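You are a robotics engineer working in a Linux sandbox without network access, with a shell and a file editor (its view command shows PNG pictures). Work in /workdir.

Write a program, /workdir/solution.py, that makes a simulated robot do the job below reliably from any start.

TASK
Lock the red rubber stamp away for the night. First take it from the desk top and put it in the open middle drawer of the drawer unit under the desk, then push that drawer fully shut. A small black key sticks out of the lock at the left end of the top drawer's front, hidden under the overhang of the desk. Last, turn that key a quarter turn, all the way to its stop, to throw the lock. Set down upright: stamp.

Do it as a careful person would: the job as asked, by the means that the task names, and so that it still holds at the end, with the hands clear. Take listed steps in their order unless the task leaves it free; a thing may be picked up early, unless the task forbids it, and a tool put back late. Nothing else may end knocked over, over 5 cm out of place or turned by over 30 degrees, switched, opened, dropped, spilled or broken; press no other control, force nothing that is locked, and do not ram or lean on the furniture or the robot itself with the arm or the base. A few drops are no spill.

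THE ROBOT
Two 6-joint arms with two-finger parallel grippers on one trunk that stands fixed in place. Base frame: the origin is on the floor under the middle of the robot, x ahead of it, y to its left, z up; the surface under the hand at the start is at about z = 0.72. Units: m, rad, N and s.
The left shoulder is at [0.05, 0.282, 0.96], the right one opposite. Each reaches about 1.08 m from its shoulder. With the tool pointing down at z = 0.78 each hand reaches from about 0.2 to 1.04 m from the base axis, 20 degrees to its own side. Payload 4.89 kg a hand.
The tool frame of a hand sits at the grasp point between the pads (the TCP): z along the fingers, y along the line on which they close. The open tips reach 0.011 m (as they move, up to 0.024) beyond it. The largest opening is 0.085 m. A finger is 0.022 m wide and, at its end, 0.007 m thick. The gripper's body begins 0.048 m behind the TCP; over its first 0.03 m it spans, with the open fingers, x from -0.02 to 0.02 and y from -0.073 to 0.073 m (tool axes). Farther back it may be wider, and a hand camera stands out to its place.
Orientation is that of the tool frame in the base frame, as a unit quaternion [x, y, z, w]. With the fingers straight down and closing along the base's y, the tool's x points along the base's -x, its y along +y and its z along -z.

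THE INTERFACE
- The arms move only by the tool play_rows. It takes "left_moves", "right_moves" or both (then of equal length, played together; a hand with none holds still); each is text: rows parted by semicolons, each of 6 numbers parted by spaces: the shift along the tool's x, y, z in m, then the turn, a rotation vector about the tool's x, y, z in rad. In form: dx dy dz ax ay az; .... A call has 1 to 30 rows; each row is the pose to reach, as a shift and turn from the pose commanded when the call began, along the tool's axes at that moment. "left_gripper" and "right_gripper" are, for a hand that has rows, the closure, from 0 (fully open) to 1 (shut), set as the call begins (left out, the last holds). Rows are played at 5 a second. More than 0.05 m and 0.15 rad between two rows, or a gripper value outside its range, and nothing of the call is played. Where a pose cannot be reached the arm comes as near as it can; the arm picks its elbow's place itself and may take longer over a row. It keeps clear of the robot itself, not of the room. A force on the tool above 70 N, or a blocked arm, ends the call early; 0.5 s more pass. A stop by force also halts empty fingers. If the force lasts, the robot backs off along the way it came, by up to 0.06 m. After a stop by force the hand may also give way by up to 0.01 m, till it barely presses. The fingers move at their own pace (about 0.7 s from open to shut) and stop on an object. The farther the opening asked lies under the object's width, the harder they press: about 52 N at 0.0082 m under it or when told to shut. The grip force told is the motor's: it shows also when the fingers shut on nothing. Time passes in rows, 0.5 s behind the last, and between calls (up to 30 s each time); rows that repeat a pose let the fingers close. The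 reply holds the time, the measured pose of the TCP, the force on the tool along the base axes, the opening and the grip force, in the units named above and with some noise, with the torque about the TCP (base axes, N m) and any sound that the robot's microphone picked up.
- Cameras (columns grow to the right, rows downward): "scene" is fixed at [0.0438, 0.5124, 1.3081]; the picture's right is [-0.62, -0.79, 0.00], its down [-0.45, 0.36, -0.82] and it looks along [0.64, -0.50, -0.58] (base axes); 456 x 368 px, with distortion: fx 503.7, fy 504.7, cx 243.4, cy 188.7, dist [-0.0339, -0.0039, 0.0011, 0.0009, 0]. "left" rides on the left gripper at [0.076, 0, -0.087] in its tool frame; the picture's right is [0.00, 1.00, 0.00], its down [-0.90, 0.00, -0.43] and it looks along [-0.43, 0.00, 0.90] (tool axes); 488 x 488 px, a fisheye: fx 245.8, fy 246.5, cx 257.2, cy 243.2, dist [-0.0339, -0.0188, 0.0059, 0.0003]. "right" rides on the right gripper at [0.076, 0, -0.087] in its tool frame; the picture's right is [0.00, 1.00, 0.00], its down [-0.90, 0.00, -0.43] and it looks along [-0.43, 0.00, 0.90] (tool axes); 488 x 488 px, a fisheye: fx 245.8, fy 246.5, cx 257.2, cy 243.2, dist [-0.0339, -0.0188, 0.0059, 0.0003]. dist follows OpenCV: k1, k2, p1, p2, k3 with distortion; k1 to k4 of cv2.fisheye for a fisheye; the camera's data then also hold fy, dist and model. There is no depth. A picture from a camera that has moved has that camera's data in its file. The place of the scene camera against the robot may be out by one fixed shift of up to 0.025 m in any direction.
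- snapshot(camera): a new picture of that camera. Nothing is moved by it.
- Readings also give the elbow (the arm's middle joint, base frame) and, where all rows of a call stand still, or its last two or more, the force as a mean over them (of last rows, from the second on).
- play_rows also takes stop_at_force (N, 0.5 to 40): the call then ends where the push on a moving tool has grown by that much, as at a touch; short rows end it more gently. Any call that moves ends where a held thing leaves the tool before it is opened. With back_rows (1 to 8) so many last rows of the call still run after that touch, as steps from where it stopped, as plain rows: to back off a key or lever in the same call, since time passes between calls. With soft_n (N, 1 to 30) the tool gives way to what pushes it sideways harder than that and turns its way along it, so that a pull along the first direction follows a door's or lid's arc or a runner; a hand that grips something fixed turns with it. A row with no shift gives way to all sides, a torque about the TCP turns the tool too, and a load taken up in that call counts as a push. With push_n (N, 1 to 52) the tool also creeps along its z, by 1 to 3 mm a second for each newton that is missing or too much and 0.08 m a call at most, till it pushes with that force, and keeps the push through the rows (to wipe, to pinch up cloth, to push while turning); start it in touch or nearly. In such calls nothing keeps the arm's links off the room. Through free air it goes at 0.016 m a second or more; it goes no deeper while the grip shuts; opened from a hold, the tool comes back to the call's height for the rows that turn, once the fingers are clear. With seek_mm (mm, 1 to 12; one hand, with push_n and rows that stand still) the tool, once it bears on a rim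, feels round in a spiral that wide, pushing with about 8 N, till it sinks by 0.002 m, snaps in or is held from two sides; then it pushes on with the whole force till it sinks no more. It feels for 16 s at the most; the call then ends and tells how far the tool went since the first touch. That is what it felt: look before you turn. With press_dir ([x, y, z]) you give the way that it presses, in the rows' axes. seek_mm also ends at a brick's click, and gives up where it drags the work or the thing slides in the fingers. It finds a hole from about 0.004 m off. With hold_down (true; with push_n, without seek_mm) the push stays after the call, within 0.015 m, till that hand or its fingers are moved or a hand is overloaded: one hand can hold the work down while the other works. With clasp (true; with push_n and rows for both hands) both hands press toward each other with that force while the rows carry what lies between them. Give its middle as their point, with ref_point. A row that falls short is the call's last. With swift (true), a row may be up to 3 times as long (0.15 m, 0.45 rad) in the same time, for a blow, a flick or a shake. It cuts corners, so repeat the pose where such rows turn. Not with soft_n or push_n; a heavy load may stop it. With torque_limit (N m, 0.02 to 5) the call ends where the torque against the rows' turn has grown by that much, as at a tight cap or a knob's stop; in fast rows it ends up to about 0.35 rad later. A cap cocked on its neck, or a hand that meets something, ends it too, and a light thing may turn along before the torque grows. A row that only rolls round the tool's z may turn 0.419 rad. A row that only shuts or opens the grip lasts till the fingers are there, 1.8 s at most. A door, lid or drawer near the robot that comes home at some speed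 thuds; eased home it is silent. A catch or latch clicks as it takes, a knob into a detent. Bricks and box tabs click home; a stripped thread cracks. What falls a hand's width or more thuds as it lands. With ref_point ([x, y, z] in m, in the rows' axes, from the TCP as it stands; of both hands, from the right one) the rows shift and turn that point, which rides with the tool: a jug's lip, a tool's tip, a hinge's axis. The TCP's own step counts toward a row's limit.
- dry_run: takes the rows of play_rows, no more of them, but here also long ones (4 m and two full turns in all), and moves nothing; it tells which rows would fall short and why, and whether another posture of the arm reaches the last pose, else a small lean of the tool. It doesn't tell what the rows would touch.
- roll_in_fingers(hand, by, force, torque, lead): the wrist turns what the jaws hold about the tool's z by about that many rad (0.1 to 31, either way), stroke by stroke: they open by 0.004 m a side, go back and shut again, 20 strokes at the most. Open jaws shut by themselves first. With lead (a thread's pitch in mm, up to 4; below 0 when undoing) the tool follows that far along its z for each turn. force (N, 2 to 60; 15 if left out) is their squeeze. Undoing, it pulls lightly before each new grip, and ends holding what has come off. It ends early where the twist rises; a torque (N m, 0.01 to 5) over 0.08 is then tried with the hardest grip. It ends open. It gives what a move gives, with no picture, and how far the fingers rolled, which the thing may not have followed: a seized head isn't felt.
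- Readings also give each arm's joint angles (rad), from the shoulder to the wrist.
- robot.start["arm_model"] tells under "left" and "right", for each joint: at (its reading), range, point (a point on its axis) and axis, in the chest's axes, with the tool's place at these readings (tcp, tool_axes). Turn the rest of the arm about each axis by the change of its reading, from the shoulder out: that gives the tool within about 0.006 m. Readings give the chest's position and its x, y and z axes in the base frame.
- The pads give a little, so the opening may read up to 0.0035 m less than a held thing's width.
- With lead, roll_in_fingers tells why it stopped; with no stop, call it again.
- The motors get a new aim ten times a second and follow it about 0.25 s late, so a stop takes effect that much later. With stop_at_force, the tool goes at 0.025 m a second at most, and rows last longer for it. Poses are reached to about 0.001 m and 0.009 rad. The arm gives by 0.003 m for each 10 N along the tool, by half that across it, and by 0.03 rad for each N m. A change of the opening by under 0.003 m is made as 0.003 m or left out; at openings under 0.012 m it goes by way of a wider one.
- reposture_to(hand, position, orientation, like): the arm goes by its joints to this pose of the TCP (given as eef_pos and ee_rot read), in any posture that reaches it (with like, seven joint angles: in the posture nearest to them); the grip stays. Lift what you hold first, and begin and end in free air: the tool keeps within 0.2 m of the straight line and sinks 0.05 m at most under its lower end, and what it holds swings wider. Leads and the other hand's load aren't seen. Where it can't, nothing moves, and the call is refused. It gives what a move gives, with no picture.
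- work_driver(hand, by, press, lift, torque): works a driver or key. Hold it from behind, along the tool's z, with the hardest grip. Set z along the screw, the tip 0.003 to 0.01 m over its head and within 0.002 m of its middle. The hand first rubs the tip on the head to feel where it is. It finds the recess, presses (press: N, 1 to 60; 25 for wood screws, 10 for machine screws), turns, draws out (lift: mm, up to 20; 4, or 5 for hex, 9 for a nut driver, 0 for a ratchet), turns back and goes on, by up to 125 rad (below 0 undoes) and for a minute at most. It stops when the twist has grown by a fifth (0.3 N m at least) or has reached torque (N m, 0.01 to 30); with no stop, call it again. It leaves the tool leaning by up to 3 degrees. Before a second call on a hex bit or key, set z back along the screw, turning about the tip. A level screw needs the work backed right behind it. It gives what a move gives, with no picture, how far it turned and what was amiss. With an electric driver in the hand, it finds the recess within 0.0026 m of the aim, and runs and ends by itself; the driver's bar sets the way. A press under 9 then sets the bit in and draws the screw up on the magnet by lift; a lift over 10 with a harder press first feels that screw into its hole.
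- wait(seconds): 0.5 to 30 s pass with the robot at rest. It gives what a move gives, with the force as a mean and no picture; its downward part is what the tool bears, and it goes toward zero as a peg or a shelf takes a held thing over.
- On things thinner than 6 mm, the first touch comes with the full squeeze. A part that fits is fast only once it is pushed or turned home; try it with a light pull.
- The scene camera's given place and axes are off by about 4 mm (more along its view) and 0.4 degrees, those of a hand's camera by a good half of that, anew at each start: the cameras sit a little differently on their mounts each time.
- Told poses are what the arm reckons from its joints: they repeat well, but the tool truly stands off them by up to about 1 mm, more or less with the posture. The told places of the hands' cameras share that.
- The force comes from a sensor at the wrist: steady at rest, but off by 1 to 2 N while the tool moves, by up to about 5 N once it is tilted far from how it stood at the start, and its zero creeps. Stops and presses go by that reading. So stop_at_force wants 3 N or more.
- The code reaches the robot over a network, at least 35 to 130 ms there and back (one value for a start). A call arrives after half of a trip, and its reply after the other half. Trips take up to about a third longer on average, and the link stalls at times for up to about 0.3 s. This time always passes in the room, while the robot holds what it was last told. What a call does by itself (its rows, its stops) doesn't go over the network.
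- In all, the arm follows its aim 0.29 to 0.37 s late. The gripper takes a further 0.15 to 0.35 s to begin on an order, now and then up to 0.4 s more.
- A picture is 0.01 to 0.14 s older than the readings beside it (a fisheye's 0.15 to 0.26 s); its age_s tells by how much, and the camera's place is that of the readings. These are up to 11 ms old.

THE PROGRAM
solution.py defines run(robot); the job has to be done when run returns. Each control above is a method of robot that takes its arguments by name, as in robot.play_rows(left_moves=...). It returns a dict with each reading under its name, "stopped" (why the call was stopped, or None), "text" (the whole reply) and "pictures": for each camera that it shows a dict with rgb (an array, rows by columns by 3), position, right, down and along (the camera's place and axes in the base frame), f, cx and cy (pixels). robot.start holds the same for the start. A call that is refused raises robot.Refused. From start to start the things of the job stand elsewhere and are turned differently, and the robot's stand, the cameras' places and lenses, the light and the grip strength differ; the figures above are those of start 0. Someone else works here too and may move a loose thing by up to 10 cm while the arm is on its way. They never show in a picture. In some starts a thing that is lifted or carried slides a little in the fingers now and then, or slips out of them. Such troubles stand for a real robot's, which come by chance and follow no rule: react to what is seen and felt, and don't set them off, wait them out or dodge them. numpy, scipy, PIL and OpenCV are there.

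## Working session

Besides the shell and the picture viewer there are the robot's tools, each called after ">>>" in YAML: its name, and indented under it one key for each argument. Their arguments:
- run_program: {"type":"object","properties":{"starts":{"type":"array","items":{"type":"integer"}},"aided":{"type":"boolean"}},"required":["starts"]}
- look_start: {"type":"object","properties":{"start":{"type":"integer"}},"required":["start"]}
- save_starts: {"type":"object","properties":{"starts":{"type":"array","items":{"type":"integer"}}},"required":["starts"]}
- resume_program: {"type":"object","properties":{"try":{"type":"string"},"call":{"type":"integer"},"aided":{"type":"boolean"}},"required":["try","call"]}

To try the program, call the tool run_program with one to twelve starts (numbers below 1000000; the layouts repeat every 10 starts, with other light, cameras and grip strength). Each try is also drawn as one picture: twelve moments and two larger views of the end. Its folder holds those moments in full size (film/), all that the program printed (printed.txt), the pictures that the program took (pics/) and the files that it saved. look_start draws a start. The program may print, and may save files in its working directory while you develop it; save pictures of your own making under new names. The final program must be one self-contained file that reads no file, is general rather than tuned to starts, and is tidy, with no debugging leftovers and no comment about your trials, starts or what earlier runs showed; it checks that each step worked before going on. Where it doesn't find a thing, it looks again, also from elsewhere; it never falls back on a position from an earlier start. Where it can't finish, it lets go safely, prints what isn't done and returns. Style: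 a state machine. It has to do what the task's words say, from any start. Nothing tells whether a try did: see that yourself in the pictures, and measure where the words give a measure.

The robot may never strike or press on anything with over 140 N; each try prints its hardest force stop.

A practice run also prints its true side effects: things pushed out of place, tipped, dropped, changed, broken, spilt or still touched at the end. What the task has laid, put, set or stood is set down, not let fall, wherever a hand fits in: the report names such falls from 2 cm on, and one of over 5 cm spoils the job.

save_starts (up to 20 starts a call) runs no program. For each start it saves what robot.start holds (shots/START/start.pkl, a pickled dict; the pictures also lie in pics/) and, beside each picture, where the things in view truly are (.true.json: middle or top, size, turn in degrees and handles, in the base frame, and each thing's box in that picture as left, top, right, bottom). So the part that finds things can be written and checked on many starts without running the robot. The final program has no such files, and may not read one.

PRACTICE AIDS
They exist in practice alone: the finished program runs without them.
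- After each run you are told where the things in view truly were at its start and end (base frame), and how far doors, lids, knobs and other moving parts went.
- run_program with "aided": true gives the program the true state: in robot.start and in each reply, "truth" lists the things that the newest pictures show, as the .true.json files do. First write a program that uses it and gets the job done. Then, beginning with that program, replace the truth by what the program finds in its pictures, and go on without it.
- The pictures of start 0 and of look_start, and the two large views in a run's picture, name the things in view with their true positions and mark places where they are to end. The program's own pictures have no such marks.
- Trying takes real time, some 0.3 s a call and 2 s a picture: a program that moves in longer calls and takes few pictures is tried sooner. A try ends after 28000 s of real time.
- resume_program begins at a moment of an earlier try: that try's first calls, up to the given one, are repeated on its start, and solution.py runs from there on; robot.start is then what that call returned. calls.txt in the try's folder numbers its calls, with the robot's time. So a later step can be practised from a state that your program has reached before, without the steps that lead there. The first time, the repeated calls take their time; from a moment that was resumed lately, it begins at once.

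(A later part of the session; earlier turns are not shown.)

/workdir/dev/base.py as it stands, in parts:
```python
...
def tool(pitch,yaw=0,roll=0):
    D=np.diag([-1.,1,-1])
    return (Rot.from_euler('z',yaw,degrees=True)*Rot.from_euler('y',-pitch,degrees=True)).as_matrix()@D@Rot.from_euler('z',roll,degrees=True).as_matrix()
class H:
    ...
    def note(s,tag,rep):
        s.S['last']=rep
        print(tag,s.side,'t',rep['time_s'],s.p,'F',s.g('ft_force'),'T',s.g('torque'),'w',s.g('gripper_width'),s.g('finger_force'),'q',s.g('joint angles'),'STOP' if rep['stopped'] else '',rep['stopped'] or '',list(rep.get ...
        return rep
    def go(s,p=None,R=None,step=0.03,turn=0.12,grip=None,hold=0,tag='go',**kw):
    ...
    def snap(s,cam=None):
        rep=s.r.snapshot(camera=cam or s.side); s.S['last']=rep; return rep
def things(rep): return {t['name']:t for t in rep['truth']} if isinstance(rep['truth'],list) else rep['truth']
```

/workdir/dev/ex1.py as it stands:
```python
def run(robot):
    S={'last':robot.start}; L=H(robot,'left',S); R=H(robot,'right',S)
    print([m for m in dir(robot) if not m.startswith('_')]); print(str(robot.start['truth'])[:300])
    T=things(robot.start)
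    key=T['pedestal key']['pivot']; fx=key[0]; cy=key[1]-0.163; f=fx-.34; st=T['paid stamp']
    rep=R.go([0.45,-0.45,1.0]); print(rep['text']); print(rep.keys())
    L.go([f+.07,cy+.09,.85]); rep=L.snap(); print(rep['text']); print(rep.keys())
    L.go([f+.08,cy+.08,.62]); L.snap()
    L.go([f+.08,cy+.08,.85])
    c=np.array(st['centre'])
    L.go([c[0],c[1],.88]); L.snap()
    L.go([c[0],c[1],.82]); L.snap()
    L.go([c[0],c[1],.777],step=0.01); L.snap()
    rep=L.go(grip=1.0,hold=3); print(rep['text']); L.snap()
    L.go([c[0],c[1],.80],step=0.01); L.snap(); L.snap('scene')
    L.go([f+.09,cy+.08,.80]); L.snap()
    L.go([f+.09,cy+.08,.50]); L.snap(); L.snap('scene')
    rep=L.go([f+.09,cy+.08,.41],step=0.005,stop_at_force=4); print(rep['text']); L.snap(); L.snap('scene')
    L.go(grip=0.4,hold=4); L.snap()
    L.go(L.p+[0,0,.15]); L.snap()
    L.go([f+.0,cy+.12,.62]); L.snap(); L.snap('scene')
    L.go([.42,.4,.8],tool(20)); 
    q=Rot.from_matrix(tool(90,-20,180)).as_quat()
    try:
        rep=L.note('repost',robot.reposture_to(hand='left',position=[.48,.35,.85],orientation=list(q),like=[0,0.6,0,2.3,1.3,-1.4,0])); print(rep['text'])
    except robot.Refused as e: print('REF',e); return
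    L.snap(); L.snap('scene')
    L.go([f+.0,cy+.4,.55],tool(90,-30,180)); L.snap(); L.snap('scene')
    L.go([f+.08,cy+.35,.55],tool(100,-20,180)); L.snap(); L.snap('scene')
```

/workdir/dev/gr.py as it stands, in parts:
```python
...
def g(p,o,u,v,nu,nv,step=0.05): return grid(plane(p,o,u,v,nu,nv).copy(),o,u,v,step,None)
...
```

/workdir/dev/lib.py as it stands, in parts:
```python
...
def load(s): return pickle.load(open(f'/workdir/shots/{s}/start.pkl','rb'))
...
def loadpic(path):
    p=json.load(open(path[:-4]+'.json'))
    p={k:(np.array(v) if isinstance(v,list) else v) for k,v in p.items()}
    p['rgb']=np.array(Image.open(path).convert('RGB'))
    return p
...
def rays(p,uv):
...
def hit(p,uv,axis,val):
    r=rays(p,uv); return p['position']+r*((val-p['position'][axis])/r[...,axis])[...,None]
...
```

```bash
cd /workdir/dev; python3 - <<'E'
s=open('ex1.py').read()
s=s[:s.index("    L.go([f+.0,cy+.12,.62])")]
s+='''    L.go([f-.04,cy+.11,.56],grip=1.0); L.snap(); L.snap('scene')
    L.go([f-.045,cy+.11,.45],tool(10)); L.snap(); L.snap('scene')
    L.go([f+.0,cy+.11,.45],tool(15),step=.005,stop_at_force=4)
    L.go([f+.08,cy+.11,.45],tool(30),step=.01)
    L.go([f+.2,cy+.11,.45],tool(50),step=.01); L.snap()
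    L.go([fx-.05,cy+.11,.45],tool(55),step=.01); L.snap()
    rep=L.go([fx-.01,cy+.11,.45],tool(55),step=.003,stop_at_force=25); print(rep['text']); L.snap(); L.snap('scene')
    L.go([fx-.12,cy+.13,.48],tool(55),grip=0); L.snap()
    L.go([fx-.2,cy+.25,.48],tool(55)); L.snap()
    q=Rot.from_matrix(tool(90,-15,180)).as_quat()
    try:
        rep=L.note('repost',robot.reposture_to(hand='left',position=[fx-.2,cy+.25,.517],orientation=list(q),like=[0.3,1.45,0,1.85,1.7,-1.6,0])); print(rep['text'])
    except robot.Refused as e: print('REF',e); return
    L.snap(); L.snap('scene')
    L.go([fx-.15,cy+.163,.517],tool(90,0,180)); L.snap(); L.snap('scene')
    L.go([fx-.09,cy+.163,.517],tool(90,0,180)); L.snap(); L.snap('scene')
'''
open('ex1.py','w').write(s)
E
cat base.py ex1.py > ../solution.py
```

```text
(no output)
```

>>> run_program:
  starts: [0]
  aided: true

```text
start 0: the program crashed; ended at 6 s after 3 calls; force stops 0; side effects: none; picture: runs/003_start0/film.png
truly, at the start (base frame, m): paid stamp middle [0.796, 0.066, 0.753], turned -45.0 degrees; inside of the pedestal middle drawer top [0.678, -0.1, 0.367], turned -90.0 degrees; pedestal middle drawer middle [0.658, -0.1, 0.397], slid to 0.34 (shut 0.0, open 0.36); pedestal key middle [0.788, 0.063, 0.517], turned to 0.0 degrees (shut 0.0, open 90.0); inkjet printer power key middle [0.993, -0.262, 0.949], slid to -0.0 (shut 0.0, open 0.002); printer head cleaning key middle [0.989, -0.392, 0.936], slid to -0.0 (shut 0.0, open 0.002); inkjet printer copy key middle [0.998, -0.392, 0.966], slid to -0.0 (shut 0.0, open 0.002); printer paper cassette middle [1.066, -0.232, 0.786], slid to 0.0 (shut 0.0, open 0.3); black tank cap middle [1.049, 0.082, 0.853], turned -90.0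 degrees; card game box middle [1.032, 0.232, 0.733], turned -81.0 degrees; memo sheet middle [1.025, 0.224, 0.72], its own corners [[0.963, 0.293, 0.72], [0.978, 0.143, 0.72], [1.088, 0.155, 0.721], [1.072, 0.304, 0.72]], 100% lying open; black ink tank middle [1.049, 0.082, 0.809], turned -90.0 degrees; desk telephone speaker key middle [1.052, 0.409, 0.757], slid to -0.0 (shut 0.0, open 0.002); frilled cloth trim middle [1.026, 0.437, 0.732]; yellow ink tank middle [1.093, 0.082, 0.809], turned -90.0 degrees; desk telephone hash key middle [1.048, 0.436, 0.755], slid to -0.0 (shut 0.0, open 0.002)
truly, at the end (base frame, m): paid stamp middle [0.796, 0.066, 0.753], turned -45.0 degrees; inside of the pedestal middle drawer top [0.678, -0.1, 0.367], turned -90.0 degrees; pedestal middle drawer middle [0.658, -0.1, 0.397], slid to 0.34 (shut 0.0, open 0.36); pedestal key middle [0.788, 0.063, 0.517], turned to 0.0 degrees (shut 0.0, open 90.0); desk fan vanes middle [0.236, -0.704, 0.825], turned to 0.0 degrees (shut 0.0, open 180.0)
truly, parts that move: pedestal middle drawer slides from 0 (shut) to 360 (open) mm: 340 at the start, 340 to 340 on the way, 340 at the end; pedestal key turns from 0 (shut) to 90 (open) degrees: 0 at the start, 0 to 0 on the way, 0 at the end; inkjet printer power key slides from 0 (shut) to 2 (open) mm: -0 at the start, -0 to -0 on the way, -0 at the end; printer head cleaning key slides from 0 (shut) to 2 (open) mm: -0 at the start, -0 to -0 on the way, -0 at the end; inkjet printer copy key slides from 0 (shut) to 2 (open) mm: -0 at the start, -0 to -0 on the way, -0 at the end; printer paper cassette slides from 0 (shut) to 300 (open) mm: 0 at the start, 0 to 0 on the way, 0 at the end; desk telephone speaker key slides from 0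 (shut) to 2 (open) mm: -0 at the start, -0 to -0 on the way, -0 at the end; desk telephone hash key slides from 0 (shut) to 2 (open) mm: -0 at the start, -0 to -0 on the way, -0 at the end
.34], 'yaw': -90.0}, {'name': 'pedestal middle drawer', 'centre
go right t 3.1 [ 0.4494 -0.4495  0.9993] F [0.6 0.2 0.1] T [-0.02  0.09  0.  ] w 0.0852 0.0 q [-0.428 -0.244  0.     2.157  1.915  1.569 -0.426]   []
time_s: 3.1
left_eef_pos: [0.7048, 0.2374, 0.9629]
left_ee_rot: [0.0, 1.0, 0.0, 0.0]
left_ft_force: [0.0, 0.1, 0.2]
left_torque: [-0.03, -0.01, 0.0]
left_gripper_width: 0.0852
left_finger_force: 0.1
left_joint angles: [0.075, 0.461, 0.0, 1.464, 1.925, 1.571, 0.075]
left_elbow: [0.2479, 0.3992, 1.3409]
right_eef_pos: [0.4494, -0.4495, 0.9993]
right_ee_rot: [0.0, 1.0, 0.001, 0.002]
right_ft_force: [0.6, 0.2, 0.1]
right_torque: [-0.02, 0.09, 0.0]
right_gripper_width: 0.0852
right_finger_force: 0.0
right_joint angles: [-0.428, -0.244, 0.0, 2.157, 1.915, 1.569, -0.426]
right_elbow: [-0.031, -0.371, 1.3719]
right joints allow a turn about the tool's z of: [3.491, -2.618]
chest position: [-0.0001, -0.0, 0.96]
chest axes: [[1.0, -0.0001, 0.0], [0.0001, 1.0, 0.0], [0.0, 0.0, 1.0]]
dict_keys(['stopped', 'text', 'time_s', 'left_eef_pos', 'left_ee_rot', 'left_ft_force', 'left_torque', 'left_gripper_width', 'left_finger_force', 'left_joint angles', 'left_elbow', 'right_eef_pos', 'right_ee_rot', 'right_ft_force', 'right_torque', 'right_gripper_width', 'right_finger_force', 'right_joint angles', 'right_elbow', "right joints allow a turn about the tool's z of", 'chest position', 'chest axes', 'truth', 'pictures'])
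go left t 6.0 [ 0.5384 -0.0099  0.8499] F [-0.2  0.3  0.5] T [-0.08 -0.04  0.  ] w 0.0852 0.0 q [0.522 0.531 0.    1.682 2.213 1.573 0.524]   []
taken
dict_keys(['stopped', 'text', 'taken', 'truth', 'pictures'])
Traceback (most recent call last):
  File "solution.py", line 39, in run
    L.go([f+.08,cy+.08,.62]); L.snap()
    ~~~~^^^^^^^^^^^^^^^^^^^^
  File "solution.py", line 19, in go
    p=s.p if p is None else np.array(p,float); R=s.R if R is None else R
                                                 ^^^
  File "solution.py", line 13, in R
    def R(s): return Rot.from_quat(s.g('ee_rot')).as_matrix()
                                   ~~~^^^^^^^^^^
  File "solution.py", line 9, in g
    def g(s,k): return np.array(s.S['last'][f'{s.side}_{k}'],float)
                                ~~~~~~~~~~~^^^^^^^^^^^^^^^^^
KeyError: 'left_ee_rot'
```

```bash
cd /workdir/dev; sed -i "s/rep=s.r.snapshot(camera=cam or s.side); s.S\['last'\]=rep; return rep/rep=s.r.snapshot(camera=cam or s.side); return rep/" base.py; sed -i "s/print(rep\['text'\]); print(rep.keys())//; s/; print(rep\['text'\])/; print(rep['text'].split('chest axes')[-1], [k for k in rep if not k.startswith(('left','right'))])/; s/^    print(\[m for.*//" ex1.py; cat base.py ex1.py > ../solution.py
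```

```text
(no output)
```

>>> run_program:
  starts: [0]
  aided: true

```text
start 0: the program ran to its end; ended at 63 s after 57 calls; force stops 0; side effects: none; picture: runs/004_start0/film.png
truly, at the start (base frame, m): paid stamp middle [0.796, 0.066, 0.753], turned -45.0 degrees; inside of the pedestal middle drawer top [0.678, -0.1, 0.367], turned -90.0 degrees; pedestal middle drawer middle [0.658, -0.1, 0.397], slid to 0.34 (shut 0.0, open 0.36); pedestal key middle [0.788, 0.063, 0.517], turned to 0.0 degrees (shut 0.0, open 90.0); inkjet printer power key middle [0.993, -0.262, 0.949], slid to -0.0 (shut 0.0, open 0.002); printer head cleaning key middle [0.989, -0.392, 0.936], slid to -0.0 (shut 0.0, open 0.002); inkjet printer copy key middle [0.998, -0.392, 0.966], slid to -0.0 (shut 0.0, open 0.002); printer paper cassette middle [1.066, -0.232, 0.786], slid to 0.0 (shut 0.0, open 0.3); black tank cap middle [1.049, 0.082, 0.853], turned -90.0 degrees; card game box middle [1.032, 0.232, 0.733], turned -81.0 degrees; memo sheet middle [1.025, 0.224, 0.72], its own corners [[0.963, 0.293, 0.72], [0.978, 0.143, 0.72], [1.088, 0.155, 0.721], [1.072, 0.304, 0.72]], 100% lying open; black ink tank middle [1.049, 0.082, 0.809], turned -90.0 degrees; desk telephone speaker key middle [1.052, 0.409, 0.757], slid to -0.0 (shut 0.0, open 0.002); frilled cloth trim middle [1.026, 0.437, 0.732]; yellow ink tank middle [1.093, 0.082, 0.809], turned -90.0 degrees; desk telephone hash key middle [1.048, 0.436, 0.755], slid to -0.0 (shut 0.0, open 0.002)
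truly, at the end (base frame, m): pedestal middle drawer middle [0.998, -0.1, 0.397], slid to -0.0 (shut 0.0, open 0.36); pedestal key middle [0.788, 0.063, 0.517], turned to 0.0 degrees (shut 0.0, open 90.0); pedestal top drawer middle [1.008, -0.1, 0.504], slid to 0.0 (shut 0.0, open 0.36); desk fan vanes middle [0.236, -0.704, 0.825], turned to 0.0 degrees (shut 0.0, open 180.0); memo sheet middle [1.025, 0.224, 0.72], its own corners [[0.963, 0.293, 0.72], [0.978, 0.143, 0.72], [1.088, 0.155, 0.721], [1.072, 0.304, 0.72]], 100% lying open; piglet bin lid middle [0.98, 0.218, 0.242], turned to -0.0 degrees (shut 0.0, open 62.0); card game box middle [1.032, 0.232, 0.733], turned -81.0 degrees; black ink tank middle [1.049, 0.082, 0.809], turned -90.0 degrees
truly, parts that move: pedestal middle drawer slides from 0 (shut) to 360 (open) mm: 340 at the start, -0 to 340 on the way, -0 at the end; pedestal key turns from 0 (shut) to 90 (open) degrees: 0 at the start, 0 to 0 on the way, 0 at the end; inkjet printer power key slides from 0 (shut) to 2 (open) mm: -0 at the start, -0 to -0 on the way, -0 at the end; printer head cleaning key slides from 0 (shut) to 2 (open) mm: -0 at the start, -0 to -0 on the way, -0 at the end; inkjet printer copy key slides from 0 (shut) to 2 (open) mm: -0 at the start, -0 to -0 on the way, -0 at the end; printer paper cassette slides from 0 (shut) to 300 (open) mm: 0 at the start, 0 to 0 on the way, 0 at the end; desk telephone speaker key slides from 0 (shut) to 2 (open) mm: -0 at the start, -0 to -0 on the way, -0 at the end; desk telephone hash key slides from 0 (shut) to 2 (open) mm: -0 at the start, -0 to -0 on the way, -0 at the end
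2  0.5738] F [ 0.2 -0.2 -0.1] T [ 0.03  0.01 -0.02] w 0.0516 0.0 q [0.52  1.066 0.    1.604 2.672 1.571 0.52 ]   []
go left t 36.0 [0.4279 0.0097 0.5609] F [0.6 0.2 0.6] T [-0.04  0.08 -0.01] w 0.0 41.2 q [0.595 1.007 0.    1.944 2.955 1.571 0.595]   []
go left t 37.6 [0.4228 0.01   0.4495] F [ 0.1 -0.4  0.5] T [0.06 0.   0.01] w 0.0 41.6 q [0.644 1.318 0.    1.841 3.293 1.672 0.639]   []
go left t 40.4 [0.4672 0.01   0.4498] F [-3.4  1.7  1.3] T [-0.05  0.   -0.03] w 0.0 42.1 q [0.62  1.346 0.    1.777 3.335 1.723 0.604]   []
go left t 42.9 [0.5481 0.0103 0.4505] F [-3.3  1.5  1.1] T [-0.14  0.06 -0.1 ] w 0.0 41.6 q [0.593 1.456 0.    1.632 3.533 1.854 0.531]   []
go left t 46.0 [0.668  0.0092 0.4512] F [-4.7  2.2  2.4] T [-0.25  0.16 -0.31] w 0.0 42.1 q [0.543 1.67  0.    1.264 3.733 1.983 0.367]   []
go left t 48.8 [0.7578 0.0098 0.4499] F [-4.2  2.3  2.5] T [-0.24  0.21 -0.35] w 0.0 42.6 q [0.478 1.784 0.    0.953 3.641 1.955 0.293]   []
go left t 52.4 [0.7855 0.0097 0.4499] F [-2.2  2.8  1.4] T [-0.22  0.12 -0.28] w 0.0 41.8 q [0.459 1.813 0.    0.852 3.574 1.941 0.279] STOP stopped in row 14 (left hand): the force on the tool changed by as much as was asked; the commanded pose now lies on the row's line, as far along as the tool got []
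: [[1.0, 0.0, -0.0001], [0.0, 1.0, 0.0], [0.0001, 0.0, 1.0]]
heard: click
stopped in row 14 (left hand): the force on the tool changed by as much as was asked; the commanded pose now lies on the row's line, as far along as the tool got ['stopped', 'text', 'time_s', 'chest position', 'chest axes', 'heard', 'stopped in row 14 (left hand)', 'truth', 'pictures']
go left t 54.0 [0.6884 0.0297 0.481 ] F [-0.6  2.8  2.3] T [-0.23  0.19 -0.35] w 0.0852 0.2 q [0.503 1.648 0.    1.29  3.829 1.976 0.3  ]   []
go left t 55.8 [0.6078 0.1504 0.48  ] F [-0.8  2.5  2.2] T [-0.22  0.16 -0.3 ] w 0.0852 0.1 q [0.351 1.651 0.    1.649 4.231 1.859 0.208]   []
repost left t 60.5 [0.608  0.1497 0.5171] F [-1.8  4.9  3.6] T [ 0.13  0.48 -0.61] w 0.0852 0.0 q [ 0.216  1.473  0.     1.854  1.758 -1.522  0.002]   []
: [[1.0, 0.0, 0.0], [0.0, 1.0, 0.0], [0.0, 0.0, 1.0]] ['stopped', 'text', 'time_s', 'chest position', 'chest axes', 'truth', 'pictures']
go left t 62.1 [0.6585 0.0636 0.5167] F [-1.2  4.9  3.3] T [ 0.    0.48 -0.69] w 0.0852 0.0 q [ 0.518  1.466  0.     1.51   1.4   -2.094  0.002]   []
go left t 63.4 [0.7183 0.0631 0.5169] F [-1.6  5.   4.1] T [-0.01  0.57 -0.73] w 0.0852 0.0 q [ 0.463  1.494  0.     1.37   1.3   -2.032 -0.005]   []
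```

```bash
cd /workdir; cut -c1-260 runs/004_start0/printed.txt | head -24; ls runs/004_start0 runs/004_start0/pics | tr '\n' ' '
```

```text
go right t 3.1 [ 0.4494 -0.4495  0.9993] F [0.6 0.2 0.1] T [-0.02  0.09  0.  ] w 0.0852 0.0 q [-0.428 -0.244  0.     2.157  1.915  1.569 -0.426]   []
go left t 6.0 [ 0.5384 -0.0099  0.8499] F [-0.2  0.3  0.5] T [-0.08 -0.04  0.  ] w 0.0852 0.0 q [0.522 0.531 0.    1.682 2.213 1.573 0.524]   []
go left t 8.4 [ 0.5479 -0.0209  0.6197] F [0.1 0.3 0.4] T [-0.05  0.    0.  ] w 0.0852 0.0 q [0.531 0.965 0.    1.658 2.621 1.571 0.531]   []
go left t 10.8 [ 0.5476 -0.02    0.851 ] F [0.1 0.6 0. ] T [-0.1   0.01 -0.03] w 0.0852 0.1 q [0.529 0.555 0.    1.637 2.194 1.571 0.529]   []
go left t 13.3 [0.7965 0.0668 0.8791] F [0.3 0.  0.1] T [-0.01  0.01 -0.03] w 0.0852 0.0 q [0.283 0.885 0.    0.963 1.847 1.569 0.283]   []
go left t 14.5 [0.7957 0.0659 0.82  ] F [-0.3  0.4  0.6] T [-0.08 -0.05  0.  ] w 0.0852 0.1 q [0.283 0.939 0.    1.021 1.96  1.571 0.284]   []
go left t 16.2 [0.796  0.0657 0.777 ] F [-0.4  0.3  0.3] T [-0.04 -0.08 -0.02] w 0.0852 0.2 q [0.284 0.988 0.    1.045 2.033 1.571 0.284]   []
go left t 18.8 [0.796  0.0657 0.777 ] F [-0.1  0.1  0.6] T [ 0.   -0.02 -0.02] w 0.0272 51.7 q [0.284 0.988 0.    1.045 2.033 1.571 0.284]   []
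: [[1.0, 0.0, 0.0], [0.0, 1.0, 0.0], [0.0, 0.0, 1.0]] ['stopped', 'text', 'time_s', 'chest position', 'chest axes', 'truth', 'pictures']
go left t 20.2 [0.7964 0.0661 0.8004] F [-0.4  0.2 -0.9] T [-0.05 -0.08 -0.03] w 0.0272 51.3 q [0.283 0.962 0.    1.033 1.995 1.571 0.283]   []
go left t 22.8 [ 0.5582 -0.0205  0.7996] F [ 0.6  0.1 -0.4] T [-0.01  0.07 -0.01] w 0.0272 51.4 q [0.52  0.646 0.    1.644 2.29  1.571 0.52 ]   []
go left t 25.6 [ 0.5575 -0.0194  0.4998] F [0.3 0.3 0.1] T [-0.06  0.03  0.  ] w 0.0272 51.1 q [0.52  1.225 0.    1.524 2.751 1.571 0.52 ]   []
go left t 29.8 [ 0.5578 -0.0195  0.4242] F [ 0.3 -0.6  1.5] T [ 0.09 -0.03 -0.02] w 0.0272 51.7 q [0.52  1.393 0.    1.405 2.8   1.571 0.52 ] STOP stopped in row 18 (left hand): the force on the tool changed by as much as was asked; the commanded pose now lies
: [[1.0, 0.0, 0.0], [0.0, 1.0, 0.0], [0.0, 0.0, 1.0]]
stopped in row 18 (left hand): the force on the tool changed by as much as was asked; the commanded pose now lies on the row's line, as far along as the tool got ['stopped', 'text', 'time_s', 'chest position', 'chest axes', 'stopped in row 18 (left hand)', 'tr
go left t 32.0 [ 0.5577 -0.0195  0.4242] F [-0.2  0.   0.3] T [-0.01 -0.04 -0.02] w 0.0516 0.0 q [0.52  1.393 0.    1.405 2.8   1.571 0.52 ]   []
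go left t 34.2 [ 0.5577 -0.0192  0.5738] F [ 0.2 -0.2 -0.1] T [ 0.03  0.01 -0.02] w 0.0516 0.0 q [0.52  1.066 0.    1.604 2.672 1.571 0.52 ]   []
go left t 36.0 [0.4279 0.0097 0.5609] F [0.6 0.2 0.6] T [-0.04  0.08 -0.01] w 0.0 41.2 q [0.595 1.007 0.    1.944 2.955 1.571 0.595]   []
go left t 37.6 [0.4228 0.01   0.4495] F [ 0.1 -0.4  0.5] T [0.06 0.   0.01] w 0.0 41.6 q [0.644 1.318 0.    1.841 3.293 1.672 0.639]   []
go left t 40.4 [0.4672 0.01   0.4498] F [-3.4  1.7  1.3] T [-0.05  0.   -0.03] w 0.0 42.1 q [0.62  1.346 0.    1.777 3.335 1.723 0.604]   []
go left t 42.9 [0.5481 0.0103 0.4505] F [-3.3  1.5  1.1] T [-0.14  0.06 -0.1 ] w 0.0 41.6 q [0.593 1.456 0.    1.632 3.533 1.854 0.531]   []
go left t 46.0 [0.668  0.0092 0.4512] F [-4.7  2.2  2.4] T [-0.25  0.16 -0.31] w 0.0 42.1 q [0.543 1.67  0.    1.264 3.733 1.983 0.367]   []
go left t 48.8 [0.7578 0.0098 0.4499] F [-4.2  2.3  2.5] T [-0.24  0.21 -0.35] w 0.0 42.6 q [0.478 1.784 0.    0.953 3.641 1.955 0.293]   []
go left t 52.4 [0.7855 0.0097 0.4499] F [-2.2  2.8  1.4] T [-0.22  0.12 -0.28] w 0.0 41.8 q [0.459 1.813 0.    0.852 3.574 1.941 0.279] STOP stopped in row 14 (left hand): the force on the tool changed by as much as was asked; the commanded pose now lies on th
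runs/004_start0: calls.txt film film.png pics printed.txt solution.py  runs/004_start0/pics: 000_left.json 000_left.png 000_right.json 000_right.png 000_scene.json 000_scene.png 004_left.json 004_left.png 006_left.json 006_left.png 010_left.json 010_left.png 012_left.json 012_left.png 014_left.json 014_left.png 017_left.json 017_left.png 019_left.json 019_left.png 020_scene.json 020_scene.png 022_left.json 022_left.png 025_left.json 025_left.png 026_scene.json 026_scene.png 028_left.json 028_left.png 029_scene.json 029_scene.png 031_left.json 031_left.png 033_left.json 033_left.png 036_left.json 036_left.png 037_scene.json 037_scene.png 039_left.json 039_left.png 040_scene.json 040_scene.png 045_left.json 045_left.png 048_left.json 048_left.png 050_left.json 050_left.png 051_scene.json 051_scene.png 053_left.json 053_left.png 055_left.json 055_left.png 058_left.json 058_left.png 059_scene.json 059_scene.png 061_left.json 061_left.png 062_scene.json 062_scene.png 064_left.json 064_left.png 065_scene.json 065_scene.png 
```

View /workdir/runs/004_start0/film.png

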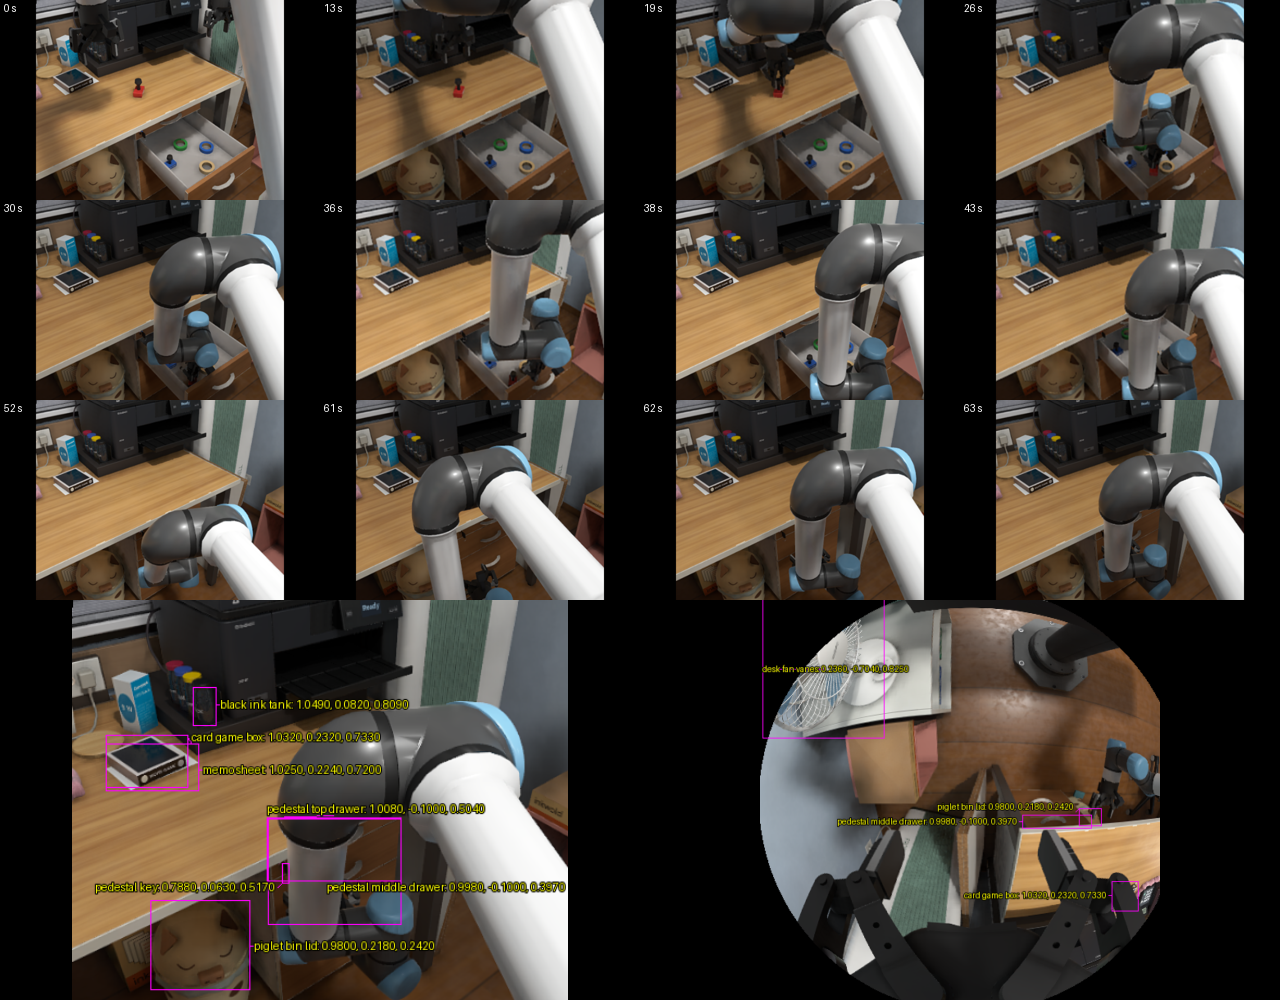

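```bash
cd /workdir/dev; cat > mont.py <<'E'
import sys,glob
from PIL import Image, ImageDraw
def mont(files,cols=4,size=488,out='/workdir/z.png'):
    rows=(len(files)+cols-1)//cols; W=Image.new('RGB',(cols*size,rows*size))
    for i,f in enumerate(files):
        im=Image.open(f).convert('RGB'); s=size/max(im.size); im=im.resize((int(im.width*s),int(im.height*s)),Image.LANCZOS)
        ImageDraw.Draw(im).text((2,2),'/'.join(f.split('/')[-3::2]),fill='yellow'); W.paste(im,((i%cols)*size,(i//cols)*size))
    W.save(out)
if __name__=='__main__': mont(sys.argv[3:],int(sys.argv[1]),int(sys.argv[2]))
E
python3 mont.py 5 400 $(ls ../runs/004_start0/pics/*left.png | tail -n +2)
```

```text
(no output)
```

View /workdir/z.png

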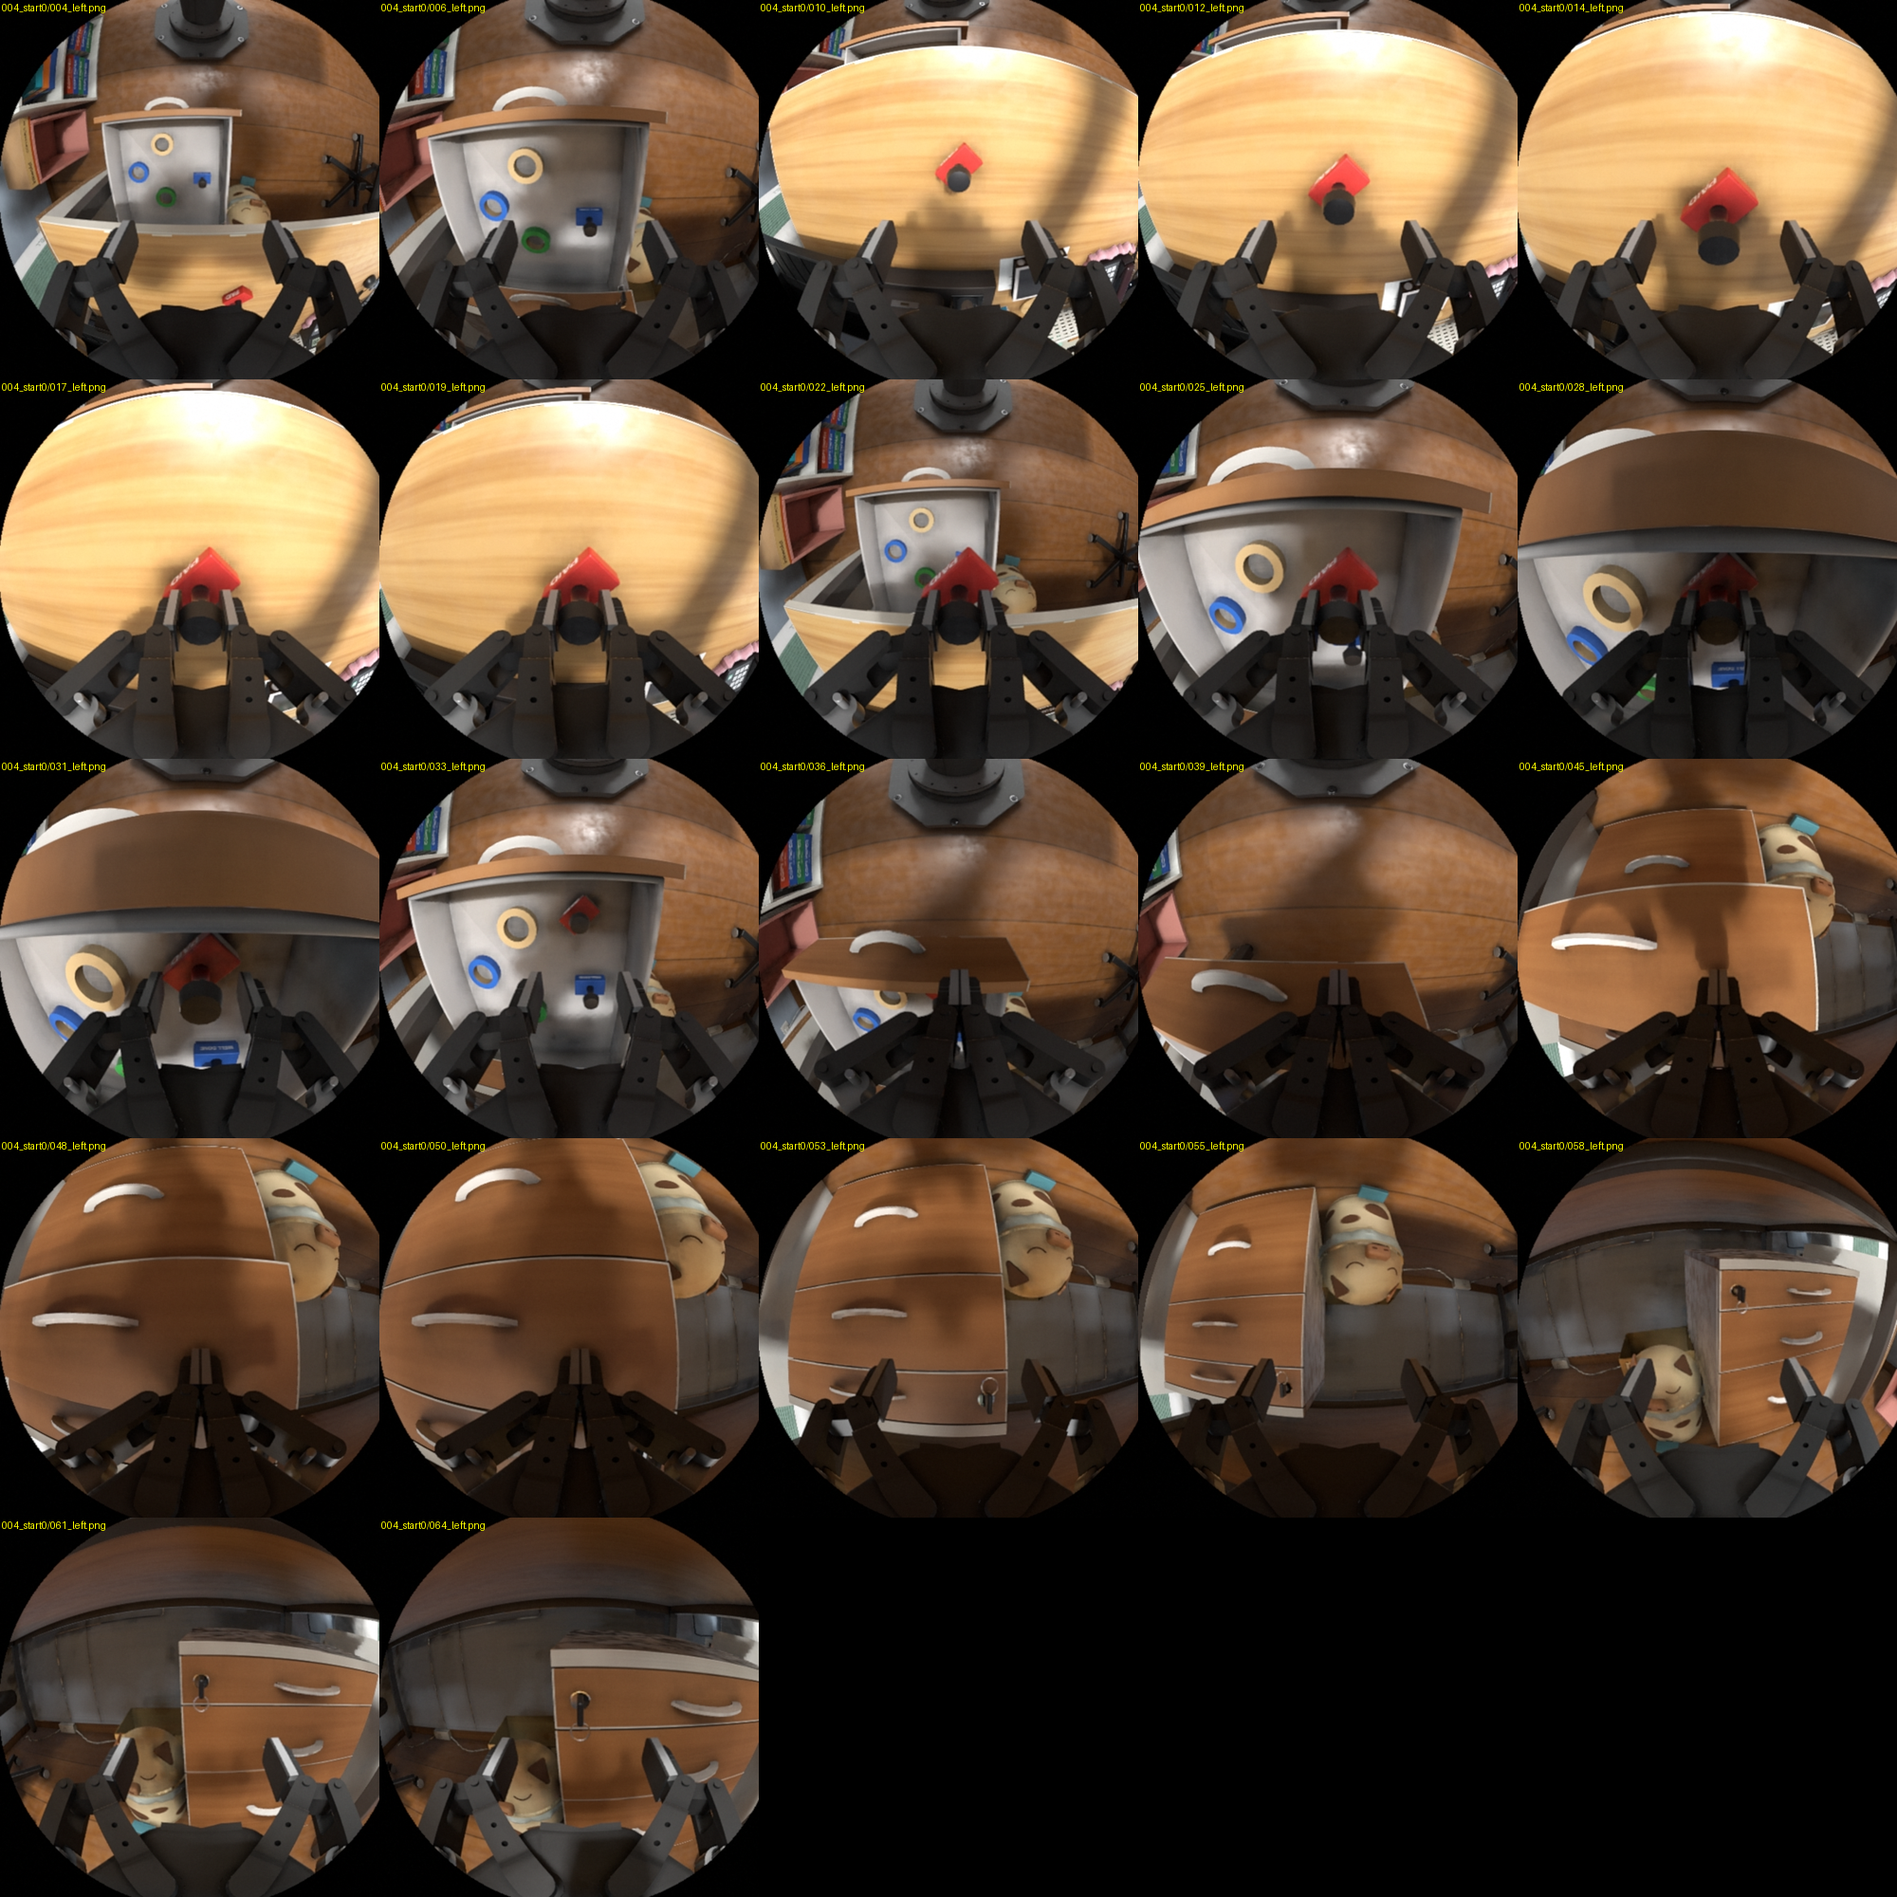

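```bash
cd /workdir/dev; cat > a.py <<'E'
from lib import *
from gr import g
d='../runs/004_start0/pics/'
row=[]
for n in ['053','055','058','061','064']:
    p=loadpic(d+n+'_left.png'); p['rgb']=(255*(p['rgb']/255.)**0.7).astype(np.uint8)
    row.append(g(p,[0.808,0.113,0.577],[0,-.00025,0],[0,0,-.00025],400,560,0.02))
top=np.hstack(row)
row=[]
for n in ['058','055']:
    p=loadpic(d+n+'_left.png'); p['rgb']=(255*(p['rgb']/255.)**0.7).astype(np.uint8)
    row.append(g(p,[0.75,0.063,0.577],[.00025,0,0],[0,0,-.00025],400,560,0.01))
p=loadpic(d+'058_left.png'); im=cv2.resize((255*(p['rgb'][:230]/255.)**0.5).astype(np.uint8),(1200,560),interpolation=cv2.INTER_CUBIC); row.append(im)
Image.fromarray(np.vstack([top,np.hstack(row)])).save('../z.png')
E
python3 a.py
```

```text
(no output)
```

View /workdir/z.png

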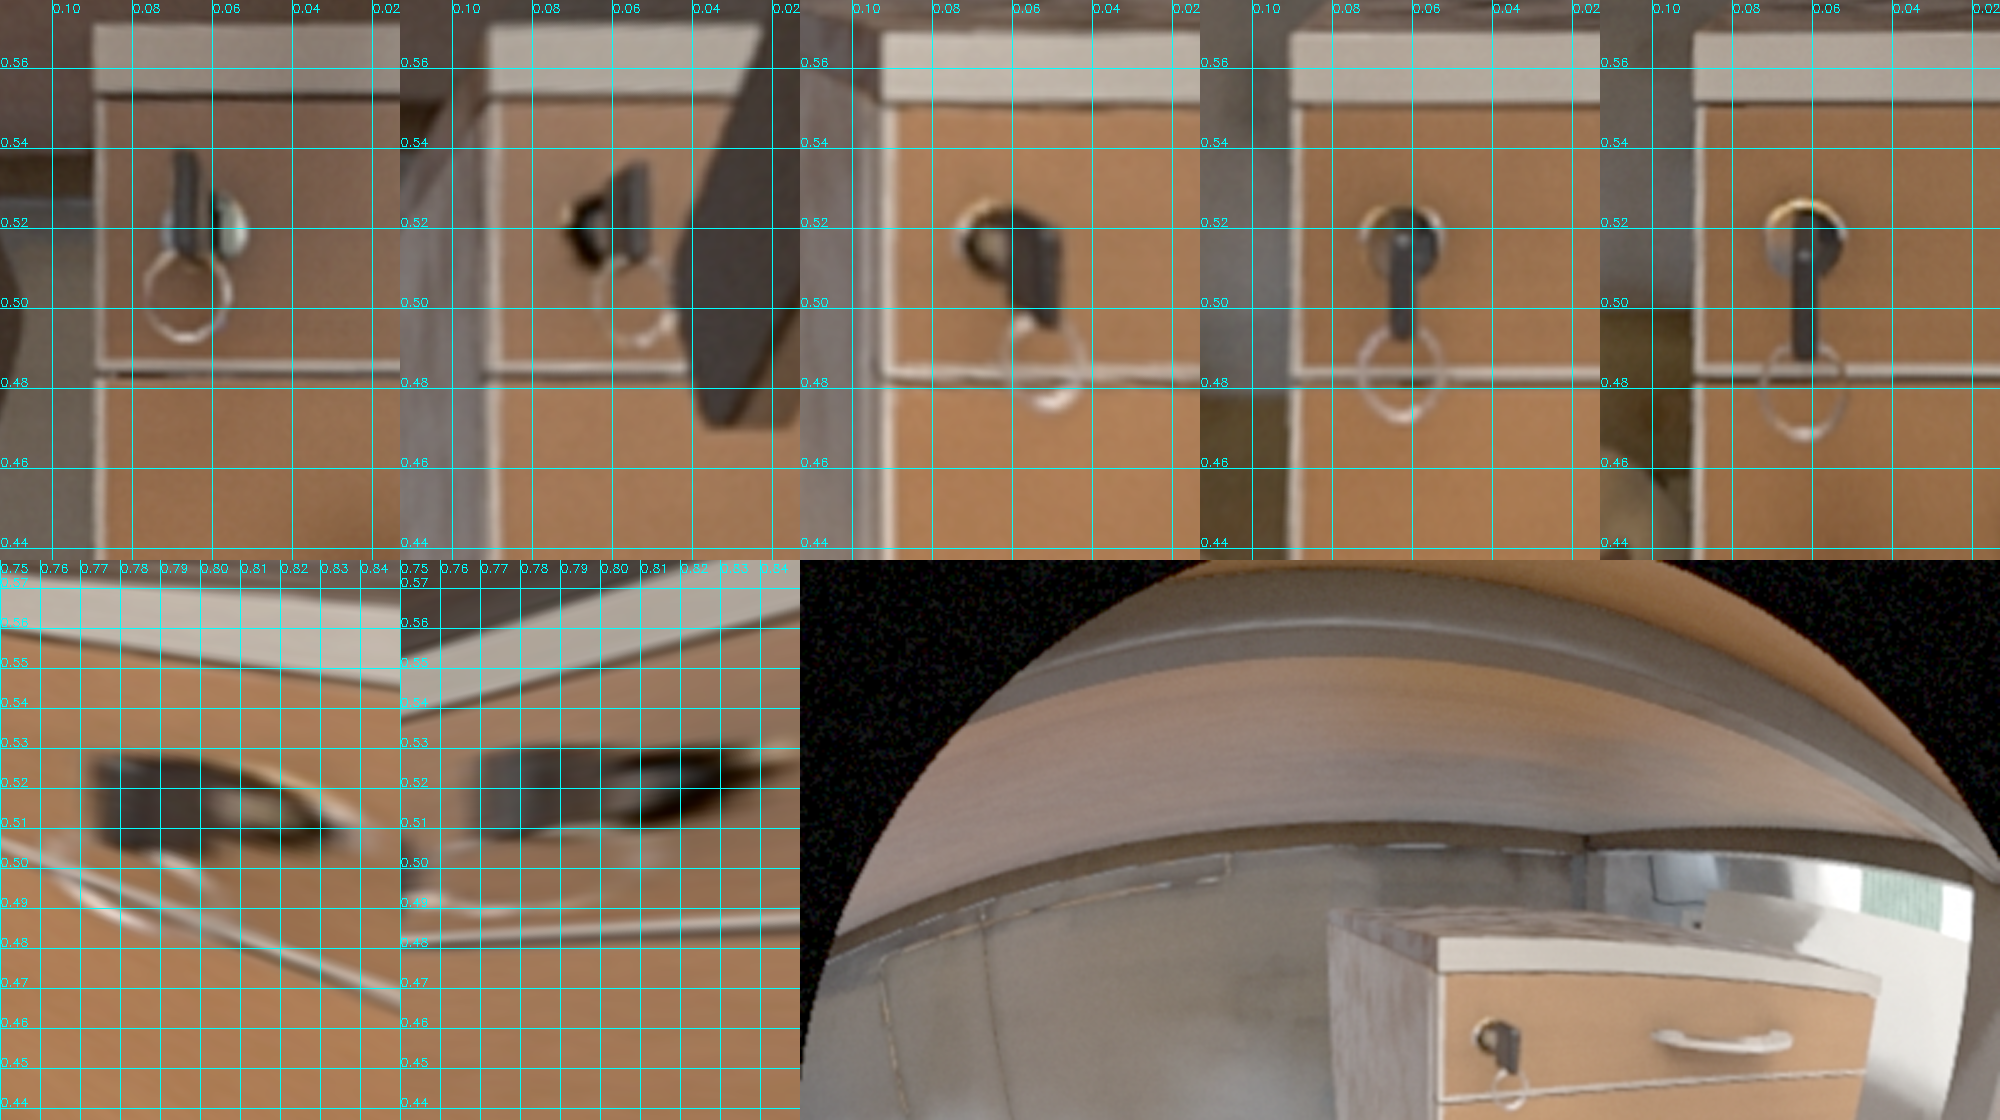

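```bash
cd /workdir/dev; cat > a.py <<'E'
from lib import *
np.set_printoptions(precision=4,suppress=True)
p=loadpic('../runs/004_start0/pics/058_left.png'); print(p['position'])
for v in [1,2,3,25,26,27,39,40]:
    r=rays(p,[250,v]); print(v,p['rgb'][v,250],r,'slope',r[2]/r[0],hit(p,[250,v],2,0.695))
print(p['rgb'][0:45,250,1])
s=load(1)['pictures']['scene']
print(s['position'])
for u in (200,260):
  print(s['rgb'][160:215,u,1])
  for v in range(170,210,2): print(u,v,s['rgb'][v,u],hit(s,[u,v],0,0.633)[2].round(4),(rays(s,[u,v])[2]/rays(s,[u,v])[0]).round(3))
E
python3 a.py
```

```text
[0.5241 0.1721 0.593 ]
1 [53 27  9] [ 0.807  -0.1925  0.5583] slope 0.691894732239383 [0.6715 0.1369 0.695 ]
2 [50 26  9] [ 0.8096 -0.1932  0.5543] slope 0.6847015395921725 [0.6731 0.1365 0.695 ]
3 [44 23  8] [ 0.8122 -0.1939  0.5503] slope 0.6775668139644093 [0.6746 0.1362 0.695 ]
25 [57 50 46] [ 0.8632 -0.2071  0.4605] slope 0.5334841762928157 [0.7153 0.1262 0.695 ]
26 [66 60 56] [ 0.8652 -0.2076  0.4564] slope 0.5274430591677581 [0.7175 0.1257 0.695 ]
27 [64 58 55] [ 0.8673 -0.2081  0.4522] slope 0.5214401309160189 [0.7197 0.1252 0.695 ]
39 [45 32 22] [ 0.8901 -0.214   0.4024] slope 0.4521525797434728 [0.7497 0.1179 0.695 ]
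40 [58 38 24] [ 0.8918 -0.2145  0.3983] slope 0.4465895494243302 [0.7525 0.1172 0.695 ]
[29 27 26 23 19 20 19 21 22 23 24 24 24 23 24 27 27 28 28 27 26 29 32 34
 40 50 60 58 43 31 29 33 33 33 34 35 34 34 31 32 38 50 53 52 53]
[0.1031 0.8354 0.8867]
[120 128 126 134 134 131 130 132 140 139 143 149 154 152 149 145 142 142
 143 145 144 135 130 131 139 141 142 146 148 151 170 168 152 152 155 154
 152 150 155 154 154 156  96  28  12  13  14  19  25  28  28  25  19  18
  16]
200 170 [195 143  83] 0.77 -0.22
200 172 [207 154  93] 0.7664 -0.227
200 174 [203 149  91] 0.7627 -0.234
200 176 [194 142  85] 0.759 -0.241
200 178 [196 143  86] 0.7554 -0.248
200 180 [194 144  89] 0.7517 -0.255
200 182 [183 130  77] 0.748 -0.262
200 184 [193 139  81] 0.7443 -0.269
200 186 [198 142  83] 0.7406 -0.276
200 188 [200 148  89] 0.7369 -0.283
200 190 [207 170 129] 0.7332 -0.29
200 192 [170 152 128] 0.7295 -0.297
200 194 [172 155 137] 0.7257 -0.304
200 196 [168 152 137] 0.722 -0.311
200 198 [169 155 136] 0.7183 -0.318
200 200 [168 154 136] 0.7145 -0.325
200 202 [104  96  81] 0.7108 -0.332
200 204 [19 12  8] 0.707 -0.339
200 206 [23 14 11] 0.7033 -0.346
200 208 [39 25 20] 0.6995 -0.353
[147 150 152 152 151 147 148 153 151 142 140 142 152 154 156 159 165 178
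 164 162 163 164 165 167 159 161 165  90  26  19  47  96 119 118 122 116
 117 120 113  62  34  41  44  35  36  39  40  34  32  38  67 100  99  97
 100]
260 170 [191 140  91] 0.7473 -0.263
260 172 [202 152 101] 0.7429 -0.271
260 174 [209 156 100] 0.7385 -0.28
260 176 [210 165 119] 0.7341 -0.288
260 178 [189 164 141] 0.7297 -0.296
260 180 [181 163 144] 0.7252 -0.305
260 182 [183 165 148] 0.7208 -0.313
260 184 [179 159 141] 0.7164 -0.321
260 186 [178 165 149] 0.7119 -0.33
260 188 [34 26 21] 0.7075 -0.338
260 190 [55 47 42] 0.703 -0.347
260 192 [130 119 112] 0.6985 -0.355
260 194 [132 122 111] 0.694 -0.364
260 196 [127 117 106] 0.6895 -0.372
260 198 [119 113 102] 0.685 -0.381
260 200 [43 34 27] 0.6805 -0.389
260 202 [54 44 37] 0.676 -0.398
260 204 [45 36 28] 0.6715 -0.406
260 206 [49 40 33] 0.6669 -0.415
260 208 [42 32 25] 0.6624 -0.423
```

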